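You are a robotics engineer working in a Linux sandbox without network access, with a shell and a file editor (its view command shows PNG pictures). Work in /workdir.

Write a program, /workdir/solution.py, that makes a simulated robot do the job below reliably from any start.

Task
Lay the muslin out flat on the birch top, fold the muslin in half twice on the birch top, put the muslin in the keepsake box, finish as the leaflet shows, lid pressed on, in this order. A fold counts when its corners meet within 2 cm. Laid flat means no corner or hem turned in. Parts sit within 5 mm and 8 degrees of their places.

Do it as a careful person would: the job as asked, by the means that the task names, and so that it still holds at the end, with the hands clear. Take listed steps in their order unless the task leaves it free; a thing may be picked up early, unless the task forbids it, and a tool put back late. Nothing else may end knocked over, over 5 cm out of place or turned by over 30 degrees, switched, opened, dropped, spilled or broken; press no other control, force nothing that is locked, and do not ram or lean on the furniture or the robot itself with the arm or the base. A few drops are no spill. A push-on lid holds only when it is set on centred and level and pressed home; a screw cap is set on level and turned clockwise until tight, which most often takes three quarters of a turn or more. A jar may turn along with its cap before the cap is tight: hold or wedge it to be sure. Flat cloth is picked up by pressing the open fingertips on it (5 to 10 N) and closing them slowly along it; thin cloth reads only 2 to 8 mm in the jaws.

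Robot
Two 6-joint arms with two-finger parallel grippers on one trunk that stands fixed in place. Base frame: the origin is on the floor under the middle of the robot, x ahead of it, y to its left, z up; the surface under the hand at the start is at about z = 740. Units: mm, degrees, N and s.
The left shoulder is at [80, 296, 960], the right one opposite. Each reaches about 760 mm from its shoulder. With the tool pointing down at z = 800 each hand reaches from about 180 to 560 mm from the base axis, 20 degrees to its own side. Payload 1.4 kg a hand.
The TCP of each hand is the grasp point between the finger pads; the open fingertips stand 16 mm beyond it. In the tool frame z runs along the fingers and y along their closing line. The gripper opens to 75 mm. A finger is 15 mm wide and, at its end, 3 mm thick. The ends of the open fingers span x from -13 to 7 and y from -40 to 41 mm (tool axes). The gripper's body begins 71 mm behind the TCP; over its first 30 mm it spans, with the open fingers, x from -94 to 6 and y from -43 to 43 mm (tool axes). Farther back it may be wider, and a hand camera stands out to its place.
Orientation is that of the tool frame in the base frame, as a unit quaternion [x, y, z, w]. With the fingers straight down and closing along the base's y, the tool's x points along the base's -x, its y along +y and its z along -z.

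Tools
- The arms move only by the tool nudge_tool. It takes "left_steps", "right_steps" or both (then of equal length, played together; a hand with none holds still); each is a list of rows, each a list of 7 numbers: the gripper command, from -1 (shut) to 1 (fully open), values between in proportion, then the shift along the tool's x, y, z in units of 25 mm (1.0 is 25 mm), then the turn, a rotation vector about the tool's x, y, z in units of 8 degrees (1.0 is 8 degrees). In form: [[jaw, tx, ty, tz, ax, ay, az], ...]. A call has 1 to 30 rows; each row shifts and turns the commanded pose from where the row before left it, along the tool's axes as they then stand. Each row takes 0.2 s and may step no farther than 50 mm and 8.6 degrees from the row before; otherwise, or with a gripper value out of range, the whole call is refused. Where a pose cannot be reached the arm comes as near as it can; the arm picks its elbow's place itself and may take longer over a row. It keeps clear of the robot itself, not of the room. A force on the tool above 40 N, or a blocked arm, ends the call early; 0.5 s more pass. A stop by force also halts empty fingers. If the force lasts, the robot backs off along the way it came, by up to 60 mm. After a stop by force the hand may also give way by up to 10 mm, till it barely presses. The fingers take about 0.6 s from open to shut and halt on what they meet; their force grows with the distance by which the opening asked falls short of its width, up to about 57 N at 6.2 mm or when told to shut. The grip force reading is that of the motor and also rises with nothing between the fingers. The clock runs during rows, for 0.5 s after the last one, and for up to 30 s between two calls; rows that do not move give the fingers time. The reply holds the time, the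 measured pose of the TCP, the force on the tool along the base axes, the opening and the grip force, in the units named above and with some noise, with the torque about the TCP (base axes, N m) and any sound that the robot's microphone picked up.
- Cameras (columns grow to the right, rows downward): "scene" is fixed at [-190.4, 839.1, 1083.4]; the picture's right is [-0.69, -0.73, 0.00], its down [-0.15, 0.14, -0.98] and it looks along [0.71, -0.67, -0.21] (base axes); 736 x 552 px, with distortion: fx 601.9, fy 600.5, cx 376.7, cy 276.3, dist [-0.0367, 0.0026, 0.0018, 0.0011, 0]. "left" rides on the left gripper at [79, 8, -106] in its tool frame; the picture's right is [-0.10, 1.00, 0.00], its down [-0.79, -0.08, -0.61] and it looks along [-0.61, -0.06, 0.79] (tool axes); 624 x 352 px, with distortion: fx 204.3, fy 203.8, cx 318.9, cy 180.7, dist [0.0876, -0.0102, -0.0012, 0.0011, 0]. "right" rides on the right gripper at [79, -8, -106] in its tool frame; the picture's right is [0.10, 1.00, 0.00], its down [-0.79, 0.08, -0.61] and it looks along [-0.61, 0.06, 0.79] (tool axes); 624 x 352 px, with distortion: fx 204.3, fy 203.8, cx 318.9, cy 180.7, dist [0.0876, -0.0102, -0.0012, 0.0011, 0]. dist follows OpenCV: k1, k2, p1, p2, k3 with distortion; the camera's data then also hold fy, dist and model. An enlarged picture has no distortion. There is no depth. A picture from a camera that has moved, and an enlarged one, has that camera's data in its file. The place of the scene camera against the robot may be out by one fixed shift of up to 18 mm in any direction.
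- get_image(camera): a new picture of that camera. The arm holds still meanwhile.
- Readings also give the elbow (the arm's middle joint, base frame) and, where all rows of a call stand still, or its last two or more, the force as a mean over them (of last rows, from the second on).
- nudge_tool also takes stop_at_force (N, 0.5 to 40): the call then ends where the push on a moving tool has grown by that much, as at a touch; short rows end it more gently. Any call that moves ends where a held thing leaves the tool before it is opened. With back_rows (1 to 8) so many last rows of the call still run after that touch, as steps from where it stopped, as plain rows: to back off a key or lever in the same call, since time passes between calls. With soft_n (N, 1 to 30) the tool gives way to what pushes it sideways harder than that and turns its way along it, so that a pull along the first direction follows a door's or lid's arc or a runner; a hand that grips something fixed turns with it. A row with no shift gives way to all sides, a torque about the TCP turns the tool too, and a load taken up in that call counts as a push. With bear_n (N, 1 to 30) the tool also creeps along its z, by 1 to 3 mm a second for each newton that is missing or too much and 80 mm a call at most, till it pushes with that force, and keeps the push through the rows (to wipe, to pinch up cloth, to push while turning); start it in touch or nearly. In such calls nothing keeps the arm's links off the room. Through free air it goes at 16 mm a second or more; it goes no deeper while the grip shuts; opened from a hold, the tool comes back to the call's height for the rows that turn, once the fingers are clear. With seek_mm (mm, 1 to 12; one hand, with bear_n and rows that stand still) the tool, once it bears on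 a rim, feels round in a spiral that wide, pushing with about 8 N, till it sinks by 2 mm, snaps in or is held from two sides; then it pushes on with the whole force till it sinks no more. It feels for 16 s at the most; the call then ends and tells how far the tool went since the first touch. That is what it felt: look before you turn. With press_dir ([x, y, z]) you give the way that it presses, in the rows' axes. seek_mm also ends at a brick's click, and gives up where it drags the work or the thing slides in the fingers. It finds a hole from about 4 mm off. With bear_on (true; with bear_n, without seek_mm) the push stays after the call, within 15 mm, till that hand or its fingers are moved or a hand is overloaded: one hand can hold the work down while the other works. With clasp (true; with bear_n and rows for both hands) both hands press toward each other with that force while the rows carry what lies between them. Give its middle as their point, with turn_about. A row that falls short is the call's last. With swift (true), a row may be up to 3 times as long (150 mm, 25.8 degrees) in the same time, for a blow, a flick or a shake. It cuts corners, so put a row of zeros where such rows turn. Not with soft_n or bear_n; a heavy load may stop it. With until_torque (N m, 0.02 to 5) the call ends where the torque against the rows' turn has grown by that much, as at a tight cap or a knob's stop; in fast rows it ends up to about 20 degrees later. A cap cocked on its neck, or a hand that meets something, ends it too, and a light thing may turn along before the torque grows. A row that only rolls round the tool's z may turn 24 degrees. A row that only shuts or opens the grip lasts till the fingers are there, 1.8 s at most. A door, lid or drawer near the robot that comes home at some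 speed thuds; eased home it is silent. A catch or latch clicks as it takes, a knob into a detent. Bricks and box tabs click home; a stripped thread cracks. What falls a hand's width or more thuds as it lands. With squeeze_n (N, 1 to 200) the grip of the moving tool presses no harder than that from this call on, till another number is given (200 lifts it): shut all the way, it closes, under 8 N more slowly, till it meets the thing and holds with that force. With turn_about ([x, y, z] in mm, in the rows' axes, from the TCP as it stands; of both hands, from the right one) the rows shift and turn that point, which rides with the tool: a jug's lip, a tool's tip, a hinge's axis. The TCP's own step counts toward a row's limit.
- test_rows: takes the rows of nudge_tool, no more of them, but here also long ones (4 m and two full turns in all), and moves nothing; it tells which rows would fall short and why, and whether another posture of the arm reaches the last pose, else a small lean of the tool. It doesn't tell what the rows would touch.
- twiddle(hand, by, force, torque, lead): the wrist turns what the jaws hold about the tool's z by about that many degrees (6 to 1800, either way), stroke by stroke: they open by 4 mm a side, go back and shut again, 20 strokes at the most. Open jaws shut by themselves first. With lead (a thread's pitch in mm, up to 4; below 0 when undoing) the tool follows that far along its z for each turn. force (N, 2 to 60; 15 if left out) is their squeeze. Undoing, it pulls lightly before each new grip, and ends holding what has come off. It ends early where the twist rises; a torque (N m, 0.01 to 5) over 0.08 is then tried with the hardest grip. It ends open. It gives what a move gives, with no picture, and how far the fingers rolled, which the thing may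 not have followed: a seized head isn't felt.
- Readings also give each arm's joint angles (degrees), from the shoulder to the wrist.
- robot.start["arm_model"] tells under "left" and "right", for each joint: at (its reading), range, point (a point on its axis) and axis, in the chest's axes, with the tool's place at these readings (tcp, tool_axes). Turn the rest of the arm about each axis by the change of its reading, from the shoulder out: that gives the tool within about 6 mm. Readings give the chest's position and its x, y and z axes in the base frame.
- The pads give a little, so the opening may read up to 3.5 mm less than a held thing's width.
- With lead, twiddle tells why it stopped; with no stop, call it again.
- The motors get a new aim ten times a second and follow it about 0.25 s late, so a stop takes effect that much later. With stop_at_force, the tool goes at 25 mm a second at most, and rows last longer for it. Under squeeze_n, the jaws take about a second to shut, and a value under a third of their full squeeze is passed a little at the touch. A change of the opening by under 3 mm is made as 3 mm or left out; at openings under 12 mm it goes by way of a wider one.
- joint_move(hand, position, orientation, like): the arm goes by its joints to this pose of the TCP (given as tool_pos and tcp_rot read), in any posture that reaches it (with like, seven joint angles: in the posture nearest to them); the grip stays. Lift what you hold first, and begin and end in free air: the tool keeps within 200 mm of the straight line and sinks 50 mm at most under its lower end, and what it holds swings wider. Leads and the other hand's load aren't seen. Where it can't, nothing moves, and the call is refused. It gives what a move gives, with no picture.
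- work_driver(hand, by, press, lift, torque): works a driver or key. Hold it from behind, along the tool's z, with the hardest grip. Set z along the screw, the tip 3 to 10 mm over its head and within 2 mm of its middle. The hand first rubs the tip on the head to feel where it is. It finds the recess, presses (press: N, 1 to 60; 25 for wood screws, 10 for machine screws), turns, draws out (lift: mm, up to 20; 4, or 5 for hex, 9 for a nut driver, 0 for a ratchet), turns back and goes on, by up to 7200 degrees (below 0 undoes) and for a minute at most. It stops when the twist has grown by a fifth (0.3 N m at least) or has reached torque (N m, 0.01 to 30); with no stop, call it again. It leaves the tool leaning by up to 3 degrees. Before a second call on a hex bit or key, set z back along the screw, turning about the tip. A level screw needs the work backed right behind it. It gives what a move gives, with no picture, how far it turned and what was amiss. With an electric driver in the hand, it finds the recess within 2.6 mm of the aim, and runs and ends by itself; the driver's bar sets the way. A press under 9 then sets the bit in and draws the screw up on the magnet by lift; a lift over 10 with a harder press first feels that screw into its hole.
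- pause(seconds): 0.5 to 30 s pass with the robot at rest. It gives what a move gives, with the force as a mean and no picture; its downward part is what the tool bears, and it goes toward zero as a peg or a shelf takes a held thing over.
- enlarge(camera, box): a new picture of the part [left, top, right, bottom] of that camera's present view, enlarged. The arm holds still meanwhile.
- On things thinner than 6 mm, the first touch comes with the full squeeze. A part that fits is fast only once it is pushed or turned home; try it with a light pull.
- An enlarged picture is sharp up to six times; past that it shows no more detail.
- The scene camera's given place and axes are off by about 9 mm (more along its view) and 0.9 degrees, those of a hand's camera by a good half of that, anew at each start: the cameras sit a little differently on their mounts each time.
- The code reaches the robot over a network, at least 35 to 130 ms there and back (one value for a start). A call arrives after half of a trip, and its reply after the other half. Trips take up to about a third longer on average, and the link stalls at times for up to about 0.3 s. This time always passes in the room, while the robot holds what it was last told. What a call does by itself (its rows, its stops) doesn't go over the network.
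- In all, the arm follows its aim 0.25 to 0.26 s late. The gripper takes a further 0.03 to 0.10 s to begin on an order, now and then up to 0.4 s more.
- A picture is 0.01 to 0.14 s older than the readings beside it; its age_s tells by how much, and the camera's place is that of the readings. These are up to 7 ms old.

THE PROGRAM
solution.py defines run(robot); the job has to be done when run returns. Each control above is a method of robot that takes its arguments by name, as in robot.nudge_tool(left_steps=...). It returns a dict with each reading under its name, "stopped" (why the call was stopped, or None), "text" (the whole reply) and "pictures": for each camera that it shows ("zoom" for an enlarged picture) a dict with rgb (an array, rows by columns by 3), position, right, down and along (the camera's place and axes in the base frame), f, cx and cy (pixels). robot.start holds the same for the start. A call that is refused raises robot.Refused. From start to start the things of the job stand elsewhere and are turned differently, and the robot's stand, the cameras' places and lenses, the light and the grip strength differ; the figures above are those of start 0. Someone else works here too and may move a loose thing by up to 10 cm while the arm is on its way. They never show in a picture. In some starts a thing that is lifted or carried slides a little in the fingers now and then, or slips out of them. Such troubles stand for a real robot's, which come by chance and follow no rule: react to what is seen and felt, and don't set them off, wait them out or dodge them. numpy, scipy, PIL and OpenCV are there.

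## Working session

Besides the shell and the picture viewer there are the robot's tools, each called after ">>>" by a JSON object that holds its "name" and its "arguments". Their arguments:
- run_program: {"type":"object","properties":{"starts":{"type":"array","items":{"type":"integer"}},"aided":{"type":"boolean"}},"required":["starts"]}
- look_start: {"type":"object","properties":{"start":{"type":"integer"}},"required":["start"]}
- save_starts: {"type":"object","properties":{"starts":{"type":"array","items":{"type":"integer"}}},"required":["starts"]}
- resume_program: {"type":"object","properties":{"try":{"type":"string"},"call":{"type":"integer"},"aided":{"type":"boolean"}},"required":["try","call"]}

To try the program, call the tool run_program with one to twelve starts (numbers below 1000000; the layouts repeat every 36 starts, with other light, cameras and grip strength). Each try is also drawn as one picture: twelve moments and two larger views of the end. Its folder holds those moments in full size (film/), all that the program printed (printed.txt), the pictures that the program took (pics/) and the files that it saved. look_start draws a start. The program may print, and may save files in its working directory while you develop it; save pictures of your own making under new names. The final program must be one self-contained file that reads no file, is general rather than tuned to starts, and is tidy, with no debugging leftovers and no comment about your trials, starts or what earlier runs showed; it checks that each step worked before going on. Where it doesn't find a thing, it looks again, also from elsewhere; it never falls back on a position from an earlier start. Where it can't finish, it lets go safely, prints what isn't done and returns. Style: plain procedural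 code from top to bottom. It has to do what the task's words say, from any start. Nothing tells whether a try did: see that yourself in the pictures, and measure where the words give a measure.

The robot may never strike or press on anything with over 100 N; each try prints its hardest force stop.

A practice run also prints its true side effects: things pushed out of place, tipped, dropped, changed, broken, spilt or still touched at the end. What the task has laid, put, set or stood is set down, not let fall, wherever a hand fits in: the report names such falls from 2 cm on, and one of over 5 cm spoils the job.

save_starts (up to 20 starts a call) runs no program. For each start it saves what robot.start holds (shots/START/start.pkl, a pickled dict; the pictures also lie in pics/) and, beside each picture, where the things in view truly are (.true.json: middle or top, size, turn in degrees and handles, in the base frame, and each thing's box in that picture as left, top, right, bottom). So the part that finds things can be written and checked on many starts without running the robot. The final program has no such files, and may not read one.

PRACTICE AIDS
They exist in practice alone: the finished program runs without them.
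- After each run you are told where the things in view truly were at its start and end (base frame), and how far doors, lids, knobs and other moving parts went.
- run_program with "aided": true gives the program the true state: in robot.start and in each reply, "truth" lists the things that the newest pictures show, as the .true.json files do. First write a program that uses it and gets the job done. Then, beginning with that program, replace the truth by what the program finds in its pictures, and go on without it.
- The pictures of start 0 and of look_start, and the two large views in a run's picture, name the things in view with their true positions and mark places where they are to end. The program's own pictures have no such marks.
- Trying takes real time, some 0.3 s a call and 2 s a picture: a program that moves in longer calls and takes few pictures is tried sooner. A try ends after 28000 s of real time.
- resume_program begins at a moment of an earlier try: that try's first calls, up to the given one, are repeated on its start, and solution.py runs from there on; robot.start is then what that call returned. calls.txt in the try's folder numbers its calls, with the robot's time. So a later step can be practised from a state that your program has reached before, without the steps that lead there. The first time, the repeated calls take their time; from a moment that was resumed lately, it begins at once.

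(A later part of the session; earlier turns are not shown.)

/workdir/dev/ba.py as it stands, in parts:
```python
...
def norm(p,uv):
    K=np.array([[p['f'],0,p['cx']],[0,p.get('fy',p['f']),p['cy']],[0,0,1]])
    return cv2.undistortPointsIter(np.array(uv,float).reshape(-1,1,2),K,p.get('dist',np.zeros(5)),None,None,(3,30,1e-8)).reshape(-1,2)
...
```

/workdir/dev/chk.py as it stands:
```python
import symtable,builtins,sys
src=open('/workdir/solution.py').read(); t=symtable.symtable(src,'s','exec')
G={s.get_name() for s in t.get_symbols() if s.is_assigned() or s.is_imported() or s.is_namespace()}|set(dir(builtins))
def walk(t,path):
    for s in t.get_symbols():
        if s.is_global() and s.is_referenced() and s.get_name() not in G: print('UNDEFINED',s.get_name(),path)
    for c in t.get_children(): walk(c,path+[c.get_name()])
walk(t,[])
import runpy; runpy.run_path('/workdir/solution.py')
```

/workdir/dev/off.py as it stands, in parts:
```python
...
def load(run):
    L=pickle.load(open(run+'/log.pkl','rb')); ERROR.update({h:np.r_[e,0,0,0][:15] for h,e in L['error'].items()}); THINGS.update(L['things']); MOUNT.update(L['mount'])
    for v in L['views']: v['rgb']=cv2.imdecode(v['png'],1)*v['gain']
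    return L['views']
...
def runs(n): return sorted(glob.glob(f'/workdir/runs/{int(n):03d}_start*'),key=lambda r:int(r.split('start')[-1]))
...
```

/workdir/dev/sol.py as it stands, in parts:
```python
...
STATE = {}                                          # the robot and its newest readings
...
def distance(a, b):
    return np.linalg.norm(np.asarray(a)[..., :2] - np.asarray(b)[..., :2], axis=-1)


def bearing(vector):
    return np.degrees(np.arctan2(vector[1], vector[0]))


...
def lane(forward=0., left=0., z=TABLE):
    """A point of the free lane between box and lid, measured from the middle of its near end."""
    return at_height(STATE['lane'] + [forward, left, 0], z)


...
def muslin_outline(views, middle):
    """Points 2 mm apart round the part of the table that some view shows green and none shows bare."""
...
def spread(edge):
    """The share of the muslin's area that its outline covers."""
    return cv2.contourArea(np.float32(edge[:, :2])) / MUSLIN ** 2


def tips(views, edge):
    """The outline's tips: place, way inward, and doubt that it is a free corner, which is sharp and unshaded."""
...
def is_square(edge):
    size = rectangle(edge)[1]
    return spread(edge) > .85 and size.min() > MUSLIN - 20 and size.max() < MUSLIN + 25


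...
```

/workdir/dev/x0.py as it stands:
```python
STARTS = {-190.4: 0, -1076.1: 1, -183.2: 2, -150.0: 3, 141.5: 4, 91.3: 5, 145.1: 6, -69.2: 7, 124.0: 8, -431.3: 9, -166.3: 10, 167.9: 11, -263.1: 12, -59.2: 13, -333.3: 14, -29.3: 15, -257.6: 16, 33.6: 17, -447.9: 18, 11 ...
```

View /workdir/dev/a.png

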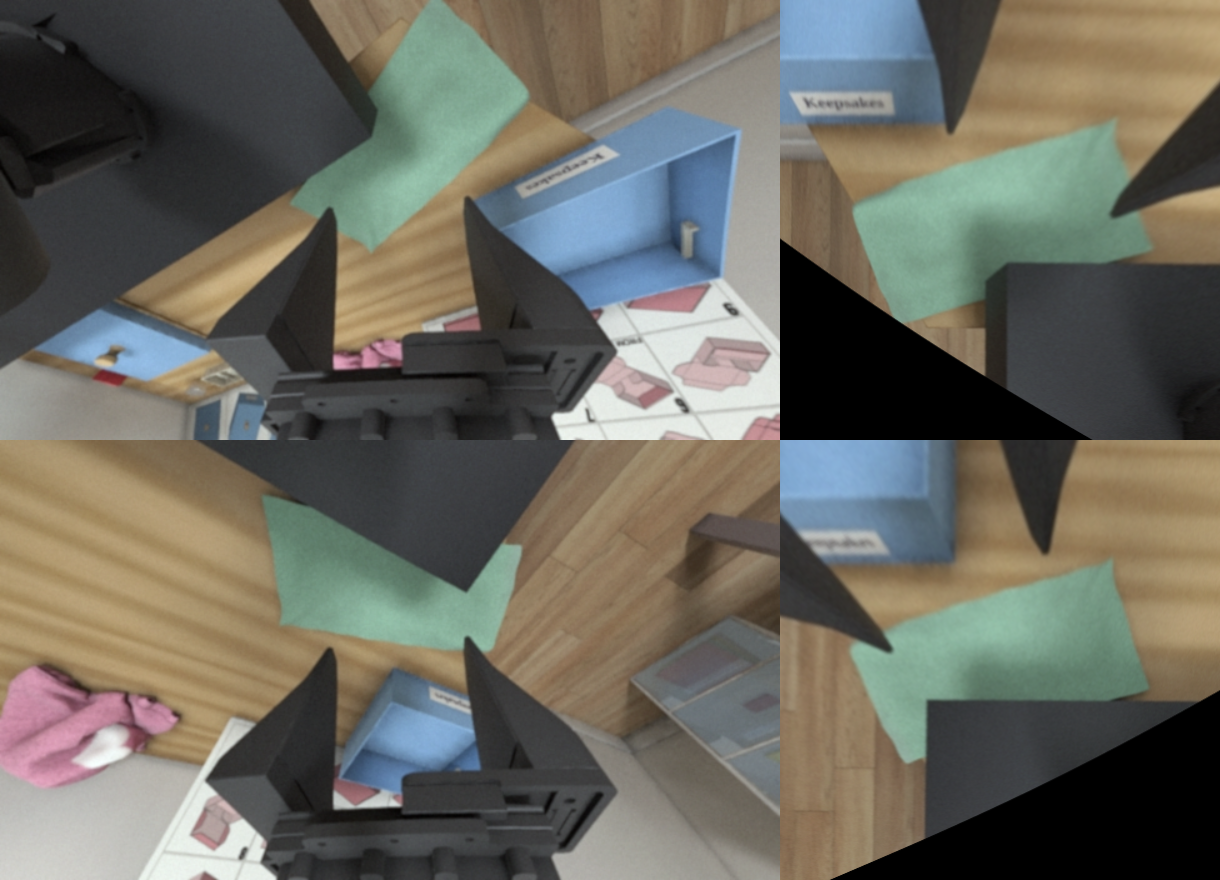

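```bash
cd /workdir && sed -n 120,290p src/p2_see.py
```

```text
    points, pixels = points[keep], pixels[keep]
    normals = (project(view, points + along[keep], eye) - pixels)[:, ::-1] * [1, -1]
    outward = project(view, points + (face_a + face_b)[keep], eye) - pixels
    normals *= (np.sign(np.sum(normals * outward, 1)) / np.linalg.norm(normals, axis=1))[:, None]
    return edges[keep, 0], pixels, normals


def borders(view, expected, inner, outer, weights, reach):
    """Moves each outline point along its normal to where the inner colour meets an outer one."""
    points, pixels, normals = expected
    offsets = np.arange(-reach - 2.5, reach + 2.6, .5)
    line = pixels[:, None] + offsets[:, None] * normals[:, None]
    level = sample(view['rgb'] @ np.float32(weights), line)
    fall = level[:, 3:-7] - level[:, 7:-3]
    beyond = np.max([sample(colour(view, name), line) for name in outer], 0)
    valid = (sample(colour(view, inner), line)[:, :-10] > 0) & (beyond[:, 10:] > 0) & (fall > .05)
    offsets, rows = offsets[5:-5], np.arange(len(points))[:, None]
    best = np.argmax(fall * valid * (1 - .4 * abs(offsets) / reach), 1)[:, None]
    near = np.clip(best + np.arange(-2, 3), 0, len(offsets) - 1)
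    share = np.maximum(fall[rows, near] - fall[rows, best] / 2, 1e-9)
    found = pixels + normals * (np.sum(offsets[near] * share, 1) / share.sum(1))[:, None]
    keep = valid[rows, best].ravel()
    return points[keep], found[keep], normals[keep]


def seen_borders(view, name, pose, eye, reach):
    sunk = name == 'brick' and over('box', pose[0]) and 25 < pose[0][2] - TABLE < 50
    expected = outline(view, EDGES[name][EDGES[name][:, 0, 2] >= 18 * sunk], pose, eye)
    found = [borders(view, expected, COLOUR[name], *contrast, reach) for contrast in CONTRASTS[COLOUR[name]]]
    return [np.concatenate(part) for part in zip(*found)]


def gaps(view, seen, pose, eye):
    points, pixels, normals = seen
    return np.sum((project(view, placed(points, pose), eye) - pixels) * normals, 1)


def improve(misfit, x, scale):
    """One least-squares step. misfit gives gaps, of which the wide ones count less, and doubts in units of one."""
    gap, doubt = misfit(x)
    errors = np.r_[gap, doubt]
    slopes = np.array([np.concatenate(misfit(x + nudge)) - errors for nudge in np.eye(len(x)) * 1e-3]) / 1e-3
    weights = np.r_[.3 / (scale ** 2 + gap ** 2), np.ones(len(doubt))]
    return x - np.linalg.solve((slopes * weights) @ slopes.T, slopes @ (weights * errors))


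def nudged(pose, change):
    return pose[0] + change[:3], turn(change[3:6]) @ pose[1]


# ---------------------------------------------------------------- calibration

CALIBRATION_POSES = {                               # x, y, z, yaw, pitch, roll
    'left': [(290, 340, 990, -60, 30, 0), (290, 200, 1020, -80, -10, 20), (310, 280, 890, -80, 0, 30),
             (310, 120, 890, -60, 10, 30), (290, -30, 960, 20, -15, -10), (300, 70, 890, 40, -10, -30),
             (310, 340, 920, 70, -20, -30)],
    'right': [(290, -170, 890, -60, -20, 20), (300, 10, 890, -30, 0, -10), (320, 0, 950, 0, 10, 0),
              (380, -10, 960, 30, 10, 10), (300, -90, 900, 70, 30, -20), (260, -270, 970, 80, 20, 0),
              (290, -300, 900, 30, 20, 20)]}
BACKLASH = [.2, .08, .08, .15, .15, .15]
FINGER_ENDS = np.array([[5.3, -39.8, FINGERTIP], [5.3, 39.8, FINGERTIP]])


def square_matches(view, grid, step):
    """For each yaw and place on the grid, how well a blue square of the lid's size fits the view there."""
    pixels = project(view, grid)
    evidence = np.float32(sample(colour(view, 'blue'), pixels) > 0) - (sample(colour(view, 'wood'), pixels) > 0)
    local = ground((0, 0), (360, 360), 0, step)
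    matches = []
    for yaw in range(0, 90, 5):
        size = np.max(abs(local @ turn(yaw * Z)), -1)
        pattern = np.float32(size < 108) - 1.5 * np.float32((size > 112) & (size < 135))
        matches.append(cv2.filter2D(evidence, -1, pattern / np.sum(size < 108), borderType=cv2.BORDER_CONSTANT))
    return np.array(matches)


def rough_squares(views):
    """Rough poses of the two blue squares on the table: the box, which stands to the left, and the lid."""
    grid = ground((380, 0), (560, 1160), TABLE + 40, 8.)
    matches = np.array([square_matches(view, grid, 8.) for view in views])
    total, poses = np.maximum(matches.max(1), 0).sum(0), []
    for _ in range(2):
        middle = grid.reshape(-1, 3)[total.argmax()]
        yaw = 5. * np.maximum(matches[:, :, distance(grid, middle) < 50].max(2), 0).sum(0).argmax()
        poses.append((at_height(middle, TABLE), turn(wrap(yaw, 90) * Z)))
        total[distance(grid, middle) < 210] = 0
    return sorted(poses, key=lambda pose: -pose[0][1])


def finger_ends(views):
    """The pixels of the open fingers' ends, which stand still while the background changes."""
    zoom = 4
    level = np.percentile([view['rgb'][..., 0] for view in views], 70, axis=0).astype(np.float32)
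    level = cv2.resize(level, None, fx=zoom, fy=zoom, interpolation=cv2.INTER_CUBIC)
    ends = []
    for guess in project(views[0], FINGER_ENDS, views[0]['mount']):
        left, top = ((guess - 30) * zoom).astype(int)
        window = level[top:top + 60 * zoom, left:left + 60 * zoom]
        dark = np.uint8(window < (np.percentile(window, 3) + np.percentile(window, 65)) / 2)
        _, labels, stats, _ = cv2.connectedComponentsWithStats(dark)
        rows, columns = np.nonzero(labels == 1 + stats[1:, 4].argmax())
        ends.append([columns[rows <= rows.min() + zoom].mean() + left, rows.min() + top])
    return (np.array(ends) + .5) / zoom - .5


def fit_arms(views):
    """Finds both arms' errors, and the poses of box and lid, that explain all views. Gives the worst view's gap."""
    rough = rough_squares(views)
    own = {hand: [view for view in views if view['hand'] == hand] for hand in HANDS}
    ends = {hand: finger_ends(own[hand]) for hand in HANDS}
    arm = [.7, .7, 1, 2.5, 2.5, 2.5, 6, 6, 6, .4, .4, .4, 15, 6, 4]
    spread = np.r_[arm, arm, [50, 50, .7, .01, .01, 15], [50, 50, 6, 2, 2, 15], BACKLASH * len(views)]
    x = np.zeros(len(spread))

    def unpack(x):
        errors = {'left': x[:15], 'right': x[15:30]}
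        eyes = [camera(view, errors[view['hand']], play) for view, play in zip(views, x[42:].reshape(-1, 6))]
        return errors, [nudged(rough[0], x[30:36]), nudged(rough[1], x[36:42])], eyes

    def arm_doubts(hand, error):
        """The fingers' ends show where they are, and the readings are right within millimetres at rest."""
        view, q = own[hand][0], joints(hand, rest_pose(hand))
        eye = view['mount'][0] + error[6:9], view['mount'][1] @ turn(error[9:12])
        return np.r_[(project(view, FINGER_ENDS, eye) - ends[hand]).ravel() / .6,
                     (true_pose(hand, q, error)[0] - tool_pose(hand, q)[0]) / 4]

    def view_gaps(x):
        _, poses, eyes = unpack(x)
        return [np.concatenate([gaps(view, part, pose, eye) for part, pose in zip(both, poses)])
                for view, both, eye in zip(views, seen, eyes)]

    def misfit(x):
        return np.concatenate(view_gaps(x)), np.r_[x / spread, arm_doubts('left', x[:15]), arm_doubts('right', x[15:30])]

    for reach in (40, 30, 22, 15, 9, 5, 3, 3):
        _, poses, eyes = unpack(x)
        seen = [[seen_borders(view, name, pose, eye, reach) for name, pose in zip(('box', 'lid'), poses)]
                for view, eye in zip(views, eyes)]
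        x = improve(misfit, x, reach / 5)
    errors, (THINGS['box'], THINGS['lid']), _ = unpack(x)
    ERROR.update(errors)
    return max(np.median(abs(gap)) if len(gap) > 15 else np.inf for gap in view_gaps(x))


def calibrate():
    for _ in range(3):
        views = []
        for hand in HANDS:
            ERROR[hand] = np.zeros(15)
            park(hand, jaw=75)
        for hand in HANDS:
            for pose in CALIBRATION_POSES[hand]:
                move(hand, (np.array(pose[:3], float), downward(*pose[3:])), rest=2)
                views.append(picture(hand))
            park(hand)
        if fit_arms(views) < .5:
            return
    raise RuntimeError('the box and its lid were not found')


def begin(robot):
    STATE.update(robot=robot, reply=robot.start)
    for hand in HANDS:
        AIM[hand], JAW[hand] = reading(hand), 75.
        balance_colours(hand, robot.start['pictures'][hand]['rgb'])
        MOUNT[hand] = as_view(hand, robot.start['pictures'][hand])['mount']
```

```bash
cd /workdir && cat src/p4_parts.py
```

```text
# ---------------------------------------------------------------- finding the parts

STANDING = (10, 10, 2, 4, 4, 10)                    # how far a pose may be off: shifts and turns
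FALLEN = (15, 15, 12, 15, 15, 15)
LEVEL = (15, 15, .7, .1, .1, 10)
IN_HAND = (4, 4, 3, 5, 5, 5)


def over(name, points, margin=0.):
    """Which points lie within a thing's outline, seen from above."""
    return np.all(abs((points - THINGS[name][0]) @ THINGS[name][1])[..., :2] < np.divide(SIZE[name][:2], 2) + margin, -1)


def resting_heights(name, points):
    """About how high a thing would stand at these points."""
    if name == 'box':
        return np.full(points.shape[:-1], TABLE)
    in_box = {'lid': 62, 'tray': 38}.get(name) or np.where('tray' in THINGS and over('tray', points), 44, 14)
    return TABLE + np.where(over('box', points), in_box, 3)


def roundness(view, pixels, radius):
    """How well the picture's edges run round each point of a grid, at that many cells from it."""
    slopes = [np.gradient(cv2.GaussianBlur(np.log(sample(view['rgb'][..., i], pixels) + .1), (0, 0), .6)) for i in (0, 2)]
    field = sum((a + 1j * b) ** 2 for a, b in slopes) / (sum(a * a + b * b for a, b in slopes) + .002)
    local = ground((0, 0), (24, 24), 0, 1)[..., :2] @ [1, 1j]
    ring = (abs(abs(local) - radius) < .8) * np.exp(2j * np.angle(local))
    return sum(cv2.filter2D(part(field), -1, part(ring) / abs(ring).sum()) for part in (np.real, np.imag))


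def search(name, views, target):
    """The pose in which a thing best explains the views, best near target, and how well (up to 1)."""
    size, step, own = np.array(SIZE[name]), 6. if COLOUR[name] == 'blue' else 2.5, COLOUR[name]
    grid = ground(target if name == 'box' else STATE['home'][0] + [55, -320, 0], (430, 970), TABLE, step)
    grid[..., 2] = resting_heights(name, grid)
    pixels = [project(view, grid + size[2] * (.5 if name == 'brick' else .95) * Z) for view in views]
    others = {'blue': ['wood'], 'red': ['wood', 'white', 'blue', 'green']}.get(own, ['wood', 'blue', 'green', 'red'])
    votes = np.array([np.where(sample(colour(view, own), at) > 0, 1, -1 * np.any(
        [sample(colour(view, hue), at) > 0 for hue in others], 0)) for view, at in zip(views, pixels)])
    evidence = np.float32(votes.sum(0) / np.maximum(abs(votes).sum(0), 1))
    alike = {'box': 'lid', 'lid': 'box', 'tin': 'tray'}.get(name)
    if alike and not over('box', THINGS['tray' if name == 'tin' else 'lid'][0], 108 * (name != 'tin')):
        evidence[over(alike, grid)] = 0
    local, matches = ground((0, 0), [2 * step * np.ceil(size.max() * .75 / step + 6)] * 2, 0, step), {}
    for yaw in range(0, SYMMETRY[name], 6 if size.max() > 100 else 15):
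        beyond = np.max((abs(local @ turn(yaw * Z)) - size / 2)[..., :2], -1) + step * (name == 'tin')
        inside, ring = beyond < 0, (beyond > 2 * step) & (beyond < 5 * step)
        pattern = np.float32(inside / inside.sum() - ring / ring.sum()) / 2
        matches[yaw] = cv2.filter2D(evidence, -1, pattern, borderType=cv2.BORDER_CONSTANT)
    if name == 'tin':
        rings = [cv2.dilate(roundness(view, at, size[0] / 2 / step), np.ones((3, 3))) for view, at in zip(views, pixels)]
        matches[0] = np.where(over('box', grid), np.mean(rings, 0) * (evidence > 0) * .8, matches[0])
    unlikely = np.maximum(distance(grid, target) - 120, 0) / 700
    yaw = max(matches, key=lambda yaw: np.max(matches[yaw] - unlikely))
    best = np.argmax(matches[yaw] - unlikely)
    return (grid.reshape(-1, 3)[best], turn(wrap(yaw, SYMMETRY[name]) * Z)), matches[yaw].flat[best]


def fit(name, views, pose, spread, reaches=(9, 7, 5, 3, 3)):
    """Moves a pose until the thing's outline lies on its borders, in the last view's frame. None if they don't bear it out."""
    spread = np.r_[spread, .4, 1.5 * np.tile(BACKLASH, len(views) - 1)]
    x = np.zeros(len(spread))

    def eyes(x):
        return [camera(view, None, play) for view, play in zip(views, [*x[7:].reshape(-1, 6), 0])]

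    def view_gaps(x):
        return [gaps(view, part, nudged(pose, x), eye) + x[6] for view, part, eye in zip(views, seen, eyes(x))]

    for reach in reaches:
        seen = [seen_borders(view, name, nudged(pose, x), eye, reach) for view, eye in zip(views, eyes(x))]
        x = improve(lambda x: (np.concatenate(view_gaps(x)), x / spread), x, reach / 5)
    counts = [np.sum(abs(gap) < 1.2) for gap in view_gaps(x)]
    STATE['fit'] = [int(c) for c in counts], [len(g) for g in view_gaps(x)], round(float(x[6]), 2)
    return nudged(pose, x) if counts[-1] >= 18 and min(counts) >= 8 and sum(counts) >= 20 * len(views) else None


def look(hand, target, yaw, back=135):
    """A picture, taken facing about along yaw, that shows the target just short of the fingertips."""
    tries = [(splay, pitch, roll) for splay in range(-45, 46, 15) for pitch in range(-32, 50, 8) for roll in (0, 12, 24)]
    for splay, pitch, roll in sorted(tries, key=lambda option: np.dot(np.square(option), (1, 1, 2))):
        rotation = downward(yaw + splay, pitch, -roll)
        pose = target - rotation @ [25 - back / 3, 0, back], rotation
        if reachable(hand, pose, 5) and clear(pose, 75, 20):
            move(hand, pose, jaw=75, rest=2)
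            break
    return picture(hand)


def doubt(name, pose):
    return LEVEL if name == 'box' else FALLEN if over('box', pose[0], SIZE[name][1] / 2) else STANDING


def recognise(name, views, target):
    pose, match = search(name, views, target)
    STATE['match'] = match
    guesses = [(pose[0], turn(yaw * Z) @ pose[1]) for yaw in range(0, 180, 45 if name == 'brick' else 180) if match > .5]
    if name != 'box' and name in THINGS and over('box', THINGS[name][0]):
        guesses.append(THINGS[name])
    fits = list(filter(None, (fit(name, views, guess, doubt(name, guess)) for guess in guesses)))
    if fits:
        THINGS[name] = max(fits, key=lambda pose: sum(len(seen_borders(view, name, pose, camera(view), 2)[0]) for view in views))
    return bool(fits)


def locate(hand, name):
    """Looks for a thing where it was last seen and then all over the hand's side. Gives the views that show it."""
    home = STATE['home'][0]
    places = [(THINGS[name][0] + SIZE[name][2] / 2 * Z, 200 if COLOUR[name] == 'blue' else 135)] if name in THINGS else []
    places += [(home + [x, y, 0], 200) for y in {'left': (-260, 0), 'right': (-620, -340)}[hand] for x in (180, 30)]
    for target, back in places:
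        views = [look(hand, target, azimuth(hand, target) / 2 + splay, back) for splay in (-20, 20)]
        if recognise(name, views, target):
            return views
    return None


# ---------------------------------------------------------------- carrying the parts

GRIPS = {                                           # how high the fingers end; the thing's width at each yaw of the hand
    'tray': (7, {0: 49.3, 180: 49.3}), 'brick': (13, {0: 25, 90: 45, 180: 25, 270: 45}),
    'tin': (12, dict.fromkeys(range(0, 360, 15), 41)), 'lid': (27, dict.fromkeys(range(0, 360, 15), 27.5))}


def upright(pose):
    return pose[0], turn(bearing(pose[1][:, 0]) * Z)


def facing(rotation):
    return bearing(rotation[:, 1]) - 90


def grasp_options(hand, name, final):
    """Ways of taking a thing, each with a cost: the hand's pose, the thing's width there, and the opening."""
    (height, widths), (position, rotation) = GRIPS[name], THINGS[name]
    for side, width in widths.items():
        yaw = bearing(rotation[:, 0]) + side
        away, crosswise = wrap(yaw - azimuth(hand, position)), width > min(widths.values())
        if abs(away) > 115 or final and crosswise:
            continue
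        ends = placed(height * Z, THINGS[name]) - 8 * (name == 'tray') * heading(yaw)
        cost = 400 * crosswise + (wrap(yaw) if final else away / 2) ** 2 / 10
        for pitch in range(-40, 41, 5):
            for roll in (0, -8, 8, -16, 16, -24, 24):
                axes = downward(yaw, pitch, roll)
                for room, extra in ((26, 0), (14, 300)):
                    yield cost + extra + pitch ** 2 + 6 * roll ** 2, (ends - axes @ [0, 0, FINGERTIP], axes), width, min(width + room, 75)


def plan(hand, name, goal, final):
    """A way of taking a thing, and the thing's pose at the goal, that the arm reaches with room to spare."""
    start = upright(THINGS[name])
    period = SYMMETRY[name] if final or COLOUR[name] in ('blue', 'white') else 15

    def free(pose, jaw):
        return reachable(hand, pose, 5) and reachable(hand, (pose[0] + 45 * Z, pose[1]), 2) and clear(pose, jaw, 3, name)

    for _, grasp, width, jaw in sorted(grasp_options(hand, name, final), key=lambda option: option[0]):
        if free(grasp, jaw):
            spins = [goal[1] @ turn(k * Z) @ start[1].T for k in range(0, 360, period)]
            spin = min(spins, key=lambda spin: abs(wrap(facing(spin @ grasp[1]) - (not final) * azimuth(hand, goal[0]) / 2)))
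            end = goal[0] + spin @ (grasp[0] - start[0]), spin @ grasp[1]
            if reachable(hand, end, 5) if final else free(end, jaw):
                return grasp, width, jaw, (goal[0], spin @ start[1])
    return None


def lower(hand, pose, beyond=0.):
    """Lowers the hand in short steps to that pose, or beyond it, till it is held up. Gives how much too high it stays."""
    before = where(hand)[0][2], aimed(hand)[0][2]
    while aimed(hand)[0][2] > before[1] - 13:
        z = where(hand)[0][2]
        rest = z - pose[0][2] + beyond
        step = min(rest, np.clip(rest - 30, 4, 12))
        if rest < 1.5 or not move(hand, corrected(hand, (at_height(pose[0], z - step), pose[1])), step=8):
            break
        if where(hand)[0][2] < before[0] - 2:
            before = where(hand)[0][2], aimed(hand)[0][2]
    return where(hand)[0][2] - pose[0][2]


def holds(hand):
    return JAW[hand] == 0 and abs(opening(hand) + 1 - STATE['width']) < 4.5


def note_grasp(hand, pose):
    position, rotation = where(hand)
    STATE['grasp'] = rotation.T @ (pose[0] - position), rotation.T @ pose[1]


def in_hand(hand):
    """Where the held thing is."""
    pose = where(hand)
    return placed(STATE['grasp'][0], pose), pose[1] @ STATE['grasp'][1]


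def hand_for(pose, above=0.):
    """The hand's pose that brings the held thing to that pose, or so far above it."""
    rotation = pose[1] @ STATE['grasp'][1].T
    return pose[0] + above * Z - rotation @ STATE['grasp'][0], rotation


def release(hand, room):
    """Stops pressing, opens the fingers by that much beyond the thing's width, and lifts them off it."""
    if aimed(hand)[0][2] < where(hand)[0][2] - 4:
        move(hand, where(hand), step=12)
    grip([hand], min(STATE['width'] + room, 75))
    lift([hand], 30, step=10)
    lift([hand], 60)


def take(hand, name, goal, final=False):
    """Finds a thing and takes it. Gives the pose that it is to have at the goal, or None."""
    views = locate(hand, name)
    way = views and plan(hand, name, goal, final)
    if not way:
        return None
    grasp, _, jaw, _ = way
    move(hand, raised(hand, grasp, 100), raised(hand, grasp, 50), jaw=jaw, rest=2)
    seen = fit(name, views + [picture(hand)], THINGS[name], doubt(name, THINGS[name]), (5, 3, 3))
    if not seen:
        return None
    THINGS[name] = seen
    grasp, STATE['width'], jaw, goal = plan(hand, name, goal, final) or way
    move(hand, raised(hand, grasp, 50), raised(hand, grasp, 30), step=20, jaw=jaw)
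    if lower(hand, grasp) < 5:
        grip([hand], 0)
        note_grasp(hand, upright(seen))
    if holds(hand):
        return goal
    release(hand, jaw - STATE['width'])
    return None


def carry(hand, name, *poses):
    """Moves the hand through these poses. False, with the hand lifted, if the thing has slipped out of it."""
    for pose in poses:
        move(hand, leaning(hand, *pose), step=22)
        position, rotation = upright(in_hand(hand))
        THINGS[name] = at_height(position, resting_heights(name, position)), rotation
        if not holds(hand):
            release(hand, 20)
            return False
    return True


def set_down(hand, name, goal):
    """Carries the held thing low over the table to that pose and sets it down."""
    height = 90 if over('box', THINGS[name][0], SIZE[name][1] / 2) else 42
    up = at_height(aimed(hand)[0], hand_for(goal, height)[0][2]), aimed(hand)[1]
    if not carry(hand, name, up, hand_for(goal, height), hand_for(goal, 18)):
        return False
    lower(hand, hand_for(goal), 12)
    release(hand, 20)
    THINGS[name] = goal
    return True


def bring(name, spot):
    """Sets a thing down at that spot, with the hand on its side or else with the other one."""
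    for attempt in range(7):
        hand = HANDS[bool(THINGS[name][0][1] < STATE['middle'][1] + 50) != (attempt % 3 == 2)]
        goal = take(hand, name, (spot, np.eye(3)))
        done = goal and set_down(hand, name, goal)
        park(hand)
        if done:
            return
    raise RuntimeError(f'the {name} could not be moved')


# ---------------------------------------------------------------- packing

SEATS = {'tray': (70.8, 0, 36), 'tin': (69.5, 0, 39.5), 'brick': (69, 81.2, 39.5), 'lid': (0, 0, 55)}
HOVER = {'tray': 48, 'tin': 30, 'brick': 30, 'lid': 42}


def seat(name, like=None):
    """A part's place in the box, turned as nearly like that pose as its symmetry allows."""
    yaw = wrap(bearing(THINGS['box'][1][:, 0]), 90)
    spin = 0 if like is None else bearing(like[1][:, 0]) - yaw
    position = placed(SEATS[name], (THINGS['box'][0], turn(yaw * Z)))
    return position, turn((yaw + spin - wrap(spin, SYMMETRY[name])) * Z)


def look_at_held(name):
    """Notes from a picture how the held part truly sits in the hand. Gives that view."""
    view = picture('left')
    seen = fit(name, [view], in_hand('left'), IN_HAND)
    if seen:
        note_grasp('left', seen)
    say('    held', bool(seen), STATE['fit'], STATE['grasp'][0])
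    return view


def insert(name, goal):
    """Lines the held part up over its place and lowers it. True if it has come down all the way."""
    for _ in range(4):
        home_in({'left': hand_for(goal, HOVER[name])}, .8, 2)
        THINGS['box'] = fit('box', [look_at_held(name)], THINGS['box'], (1.5, 4, .5, .1, .1, 1)) or THINGS['box']
        goal = seat(name, goal)
        say('   off', in_hand('left')[0] - goal[0], turn_vector(in_hand('left')[1] @ goal[1].T), 'box', STATE['fit'], THINGS['box'][0])
        if np.all(abs(in_hand('left')[0] - goal[0])[:2] < [2, .6]) or not holds('left'):
            break
    short = 4 * (name == 'brick')                   # the fingers don't fit into the brick's compartment
    high = holds('left') and lower('left', hand_for(goal, short), 0 if short else 10)
    say('   lowered', high, in_hand('left')[0] - goal[0]); picture('left'); report(name)
    return holds('left') and -7 < high < 3.5


def hook_lid(goal):
    """Lowers the tilted lid's near right corner past the box's, draws it against the box, and levels it there."""
    def hand_at(across, height, tilt):
        return hand_for((goal[0] + [across, across, height], turn(tilt * unit(X - Y)) @ goal[1]))

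    move('left', hand_at(-6, 42, 5))
    home_in({'left': hand_at(-6, 42, 5)}, 2, 2)
    look_at_held('lid')
    lower('left', hand_at(-6, 19, 5))
    say('   hook', in_hand('left')[0] - goal[0], turn_vector(in_hand('left')[1] @ goal[1].T)); picture('left'); report('lid')
    for way in ((-2, 19, 5), (2, 19, 5), (5, 19, 5), (6, 16, 4), (7, 13, 2.5), (8, 10, 1), (9, 7, 0), (9, 4, 0)):
        move('left', corrected('left', hand_at(*way)), step=8)
        say('    way', way, in_hand('left')[0] - goal[0], turn_vector(in_hand('left')[1] @ goal[1].T))
    high = holds('left') and lower('left', (at_height(where('left')[0], hand_at(0, 0, 0)[0][2]), hand_at(0, 0, 0)[1]), 10)
    say('   lowered', high, in_hand('left')[0] - goal[0]); picture('left'); report('lid')
    THINGS['box'] = at_height(in_hand('left')[0], TABLE), THINGS['box'][1]
    return holds('left') and high < 2


def press_home():
    """Pushes the held lid down, harder and harder, until it snaps on."""
    for _ in range(8):
        if STATE['snapped'] or not shift('left', -8 * Z, step=8, rest=1):
            break
    say('   pressed', where('left')[0] - aimed('left')[0], STATE['reply']['left_wrist_force'])
    return STATE['snapped']


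def seated(name):
    """Whether the part is seen to sit in its place."""
    views = [look('left', seat(name)[0] + SIZE[name][2] * Z, yaw, 170 if name == 'lid' else 120) for yaw in (-25, 15)]
    THINGS['box'] = fit('box', views, THINGS['box'], LEVEL) or THINGS['box']
    goal = seat(name)
    seen = fit(name, views, goal, (3, 3, 4, 6, 6, 4), (6, 4, 3, 3))
    say('   seated?', STATE['fit'], seen and (seen[0] - goal[0], turn_vector(seen[1] @ goal[1].T))); report(name, 'PACKED')
    THINGS[name] = seen or goal
    return bool(seen) and np.linalg.norm(seen[0] - goal[0]) < 5 and np.linalg.norm(turn_vector(seen[1] @ goal[1].T)) < 7


def pack(name):
    """Takes a part with the left hand and sets it in its place. True if it then sits there."""
    goal = take('left', name, seat(name), True)
    if not goal:
        return False
    hover = hand_for(goal, 97 - SEATS[name][2])
    if not carry('left', name, raised('left', aimed('left'), 25)):
        return False
    look_at_held(name)
    beside = hover[0] + (placed([0, -125 - SIZE[name][1] / 2, 0], THINGS['box']) - goal[0])[1] * Y
    if not carry('left', name, (beside, hover[1]), hover):
        return False
    for _ in range(3):
        if not carry('left', name, hand_for(goal, HOVER[name])):
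            return False
        if hook_lid(goal) and press_home() if name == 'lid' else insert(name, goal):
            release('left', 6)
            return seated(name) and (name != 'lid' or STATE['snapped'])
    if holds('left'):
        set_down('left', name, (STATE['middle'], goal[1]))
    return False


def put_in_place(name):
    for _ in range(6):
        if distance(THINGS[name][0], STATE['middle']) > 40:
            bring(name, STATE['middle'])
        locate('left', 'box')
        done = pack(name) or over('box', THINGS[name][0]) and name != 'lid' and seated(name)
        park('left')
        if done:
            return
    raise RuntimeError(f'the {name} is not in its place')
```

```bash
cd /workdir/dev && cat mk.sh; cat > t71.py <<'E'
from off import *
import itertools
# which pairs of tips are true neighbouring corners, and which would be chosen
for n in sys.argv[1].split(','):
  for r in runs(n):
    try: V=load(r)
    except Exception: continue
    STATE.update(pickle.load(open(r+'/log.pkl','rb'))['state']); O=[v for v in V if 'see_muslin' in v['tag']]; out=[]
    for k in range(len(O)//2):
        vs=O[2*k:2*k+2]; m=vs[1]['truth']['muslin']; e=muslin_outline(vs,lane(120))
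        if e is None or is_square(e): out.append('Q'); break
        C=np.array(m['own_corners']); f=tips(vs,e); opts=[]
        for a,b in itertools.combinations(f,2):
            if a[0][1]<b[0][1]: a,b=b,a
            gap=a[0]-b[0]; L=np.linalg.norm(gap)
            if not 70<L<300: continue
            ac=np.cross(e-a[0],gap)[:,2]/L
            cost=a[2]+b[2]+min(ac.max(),-ac.min())/30+min(abs(L-262)/35,2.5)
            i,j=np.argmin(distance(C,a[0])),np.argmin(distance(C,b[0])); d=max(distance(C[i],a[0]),distance(C[j],b[0]))
            opts.append((cost,abs(bearing(gap)-90),d if (i-j)%2 else 99,np.sign(ac.mean())))
        if not opts: continue
        A=min(opts,key=lambda o:o[0]); R=[o for o in opts if o[1]<55]; B=min(R,key=lambda o:o[0]+o[1]/90+(o[3]>0)*(1.5 if k==0 else 2.5)) if R else (9,0,99,0)
        out.append('%.2f[%.1f %d%s]'%(spread(e),B[0],B[2],'n' if B[3]>0 else 'f')+('' if A is B else '{%.1f %d@%d%s}'%(A[0],A[2],A[1],'n' if A[3]>0 else 'f')))
    print(r.split('/')[-1],*out)
E
python3 t71.py 124,123,121
```

```text
cd /workdir; cat src/p[1-8]*.py > dev/sol.py; F=""; for n in "$@"; do F="$F dev/$n.py"; done; cat dev/sol.py dev/dbg.py dev/x0.py $F > solution.py; python3 dev/chk.py; date
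124_start0 0.19[5.2 9f]{4.3 13@58n} 0.74[2.6 2n]{2.5 8@82f} Q
124_start1 0.23[7.1 31f]{5.7 33@72n} 0.28[5.5 99f]{4.6 60@63f} 0.59[2.1 4f] Q
124_start2 0.18[4.6 7f] 0.76[2.2 3n]{2.2 4@85n} Q
124_start3 0.18[5.7 15f] 0.72[5.9 6f]{3.9 17@88n} 0.65[4.4 9f]{3.9 26@86f} Q
124_start5 0.19[5.5 4f]{5.0 19@45n} 0.20[6.3 19f]{5.6 21@79n} 0.62[4.5 5f]{2.8 13@6n} 0.63[3.0 5f]{2.6 10@71f} 0.67[3.6 24n]{2.2 8@76f} 0.66[3.0 24n]{2.0 17@71f} 0.59[3.3 5f] 0.26[5.2 37f] 0.45[5.3 99f]{3.5 64@89f} 0.43[3.9 99f]{3.2 76@89n} 0.42[4.2 15f] 0.64[5.6 29f]{3.7 18@2n} 0.68[1.0 12f] 0.85[3.0 20n]{3.0 19@87n} 0.75[3.2 23f] 0.73[4.1 13f]
124_start6 0.24[5.8 3f]{4.6 23@69n} 0.54[3.4 4f]{2.0 4@80f} Q
124_start8 0.19[5.1 54f] 0.58[2.2 3n] Q
124_start10 0.17[6.6 10f] 0.20[5.5 22f]{5.1 21@46n} 0.72[5.9 4f]{2.4 5@86f} 0.57[3.6 4f]{2.3 27@74f} 0.81[5.4 6f]{2.0 6@81f} 0.80[1.6 7f]{1.2 2@89f} 0.69[3.0 31f]{2.0 18@82f} 0.62[3.7 31f]{2.8 31@89n} 0.63[4.3 31f] 0.35[4.4 49f]{3.7 99@43n} 0.22[4.5 99f]{4.3 38@7n} 0.20[3.5 99f] 0.25[7.3 99n] 0.24[4.7 34f] 0.37[3.6 99f]{3.3 8@80f} 0.39[2.5 99f]
124_start15 0.21[5.8 13f]{5.5 21@86n} 0.78[3.0 24n]{1.6 4@85f} Q
124_start21 0.21[6.5 31f]{6.5 10@54n} 0.65[2.9 9f]{0.9 2@86n} 0.66[2.6 3n]{2.0 3@85n} Q
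124_start33 0.25[5.3 13f]{5.1 13@63n} 0.59[3.5 4f]{1.1 5@86f} 0.74[3.8 5f]{2.0 3@85n} 0.76[3.2 5f]{1.8 3@85n} 0.73[2.6 21f] 0.67[1.5 7f] Q
124_start35 0.17[6.5 47f]{5.5 24@50n} 0.22[4.8 15f]{4.7 9@47n} 0.61[4.8 48f]{2.2 4@8n} Q
123_start0 0.19[5.7 8f]{4.8 13@59n} 0.61[4.0 4f]{2.6 3@74f} Q
123_start1 0.24[6.9 32f]{5.5 32@71n} 0.26[7.7 30f]{5.3 35@80n} 0.54[5.6 6f]{4.9 6@70f} 0.69[2.5 3f] Q
123_start2 0.18[4.6 7f] Q
123_start6 0.24[6.0 3f]{4.6 22@70n} 0.71[1.7 4f] Q
123_start10 0.17[6.5 10f]{6.3 99@31n} 0.35[4.2 30f]{3.8 30@87n} 0.36[4.6 33f]{3.7 99@66n} 0.34[6.4 29f]{4.2 99@65n} 0.35[5.4 34f]{3.5 99@63n} 0.67[4.1 7f] 0.78[4.3 22f]{2.7 30@7n} 0.84[0.5 5f] Q
123_start11 0.22[6.5 7f]{5.5 27@73n} 0.83[3.1 4n]{3.1 4@84f} Q
123_start12 0.21[5.1 21n] 0.63[5.3 69f]{3.5 67@0n} 0.68[4.0 8f]{2.5 23@81f} Q
123_start14 0.19[4.5 4f] 0.73[2.9 6n]{2.3 2@83f} 0.71[4.7 25f]{2.5 5@1n} 0.70[4.0 36f]{2.8 1@0n} 0.68[2.4 6f] Q
123_start16 0.20[6.2 15f]{5.7 25@87n} 0.22[7.6 53f]{6.4 25@82n} 0.77[1.4 5f] Q
123_start18 0.20[5.9 39f]{4.8 5@37n} 0.22[4.7 20f]{3.9 3@39n} 0.23[4.4 15f]{3.7 1@42n} 0.44[3.7 19f]{2.6 6@55f} 0.49[2.6 14n] Q
123_start20 0.23[5.4 4f]{5.4 24@58n} 0.72[5.0 6f]{4.0 21@0n} 0.65[3.5 5f]{3.0 33@5n} Q
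123_start21 0.21[6.6 29f]{6.2 9@54n} 0.62[2.4 3n]{1.7 27@75f} Q
121_start0 0.19[5.2 9f]{4.3 13@59n} 0.21[3.9 2f] 0.62[3.3 35n] Q
121_start1 0.23[7.0 33f]{5.7 35@71n} 0.75[3.8 34n]{1.6 5@78f} Q
121_start2 0.18[4.6 7f] 0.78[2.7 3n]{2.6 5@85n} Q
121_start4 0.18[6.7 49f]{5.5 22@6n} 0.23[4.7 5f]{4.2 14@52n} Q
121_start5 0.19[5.5 5f]{5.2 30@36n} 0.21[4.6 14f]{4.5 15@50n} 0.23[3.5 6f] 0.25[3.1 5f] 0.25[2.5 5f] 0.29[4.8 99f]{4.0 62@75f} 0.57[4.8 16f]{1.0 3@75f} 0.58[3.3 77f]{1.4 77@84f} 0.58[4.9 8n] 0.70[2.4 14n] Q
121_start6 0.24[5.9 3f]{4.6 23@70n} 0.67[4.0 5f]{1.2 4@78f} Q
121_start8 0.19[5.0 53f] 0.67[3.1 5n] Q
121_start9 0.20[5.2 63f] 0.76[3.7 10n]{3.4 10@79f} 0.72[1.5 19f]{0.9 5@80f} 0.50[4.2 73f]{3.2 20@57n} 0.46[5.6 99f]{3.5 36@69f} 0.32[5.7 59f]{3.9 99@1n} 0.29[4.3 76f]{3.4 99@85n} 0.33[7.8 99f]{4.3 6@83n} 0.25[8.7 73f]{5.5 99@80n} 0.69[4.2 56f]{3.8 7@84n} 0.75[3.1 25f]{2.5 25@81f} Q
121_start15 0.21[5.9 13f]{5.5 21@86n} 0.24[3.0 5f] 0.69[3.5 4f]{2.0 12@1n} 0.73[2.3 10f] 0.71[6.0 12f]{3.9 31@2n} 0.73[5.0 24f]{3.1 28@3n} 0.67[2.2 9f] Q
121_start24 0.21[4.9 51f] 0.27[4.4 60f]{3.8 99@38n} 0.76[1.4 3f] 0.84[1.5 7f]{0.5 5@88n} 0.89[1.6 7f] 0.39[10.1 79f]{4.2 15@80n} 0.82[2.7 7f]{2.2 52@2n} Q
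121_start33 0.25[5.3 13f]{5.0 6@86n} 0.59[4.1 4f]{0.6 4@84f} 0.53[5.0 13f]{4.1 99@0n} 0.88[2.3 4f] Q
121_start35 0.18[6.5 47f]{5.5 23@50n} 0.22[4.5 16f] 0.24[2.5 9f] 0.57[3.2 4f]{2.0 5@5n} 0.67[2.7 5f]{1.3 6@5n} 0.75[2.2 8f]{1.2 4@4n} 0.84[0.8 1f] Q
```

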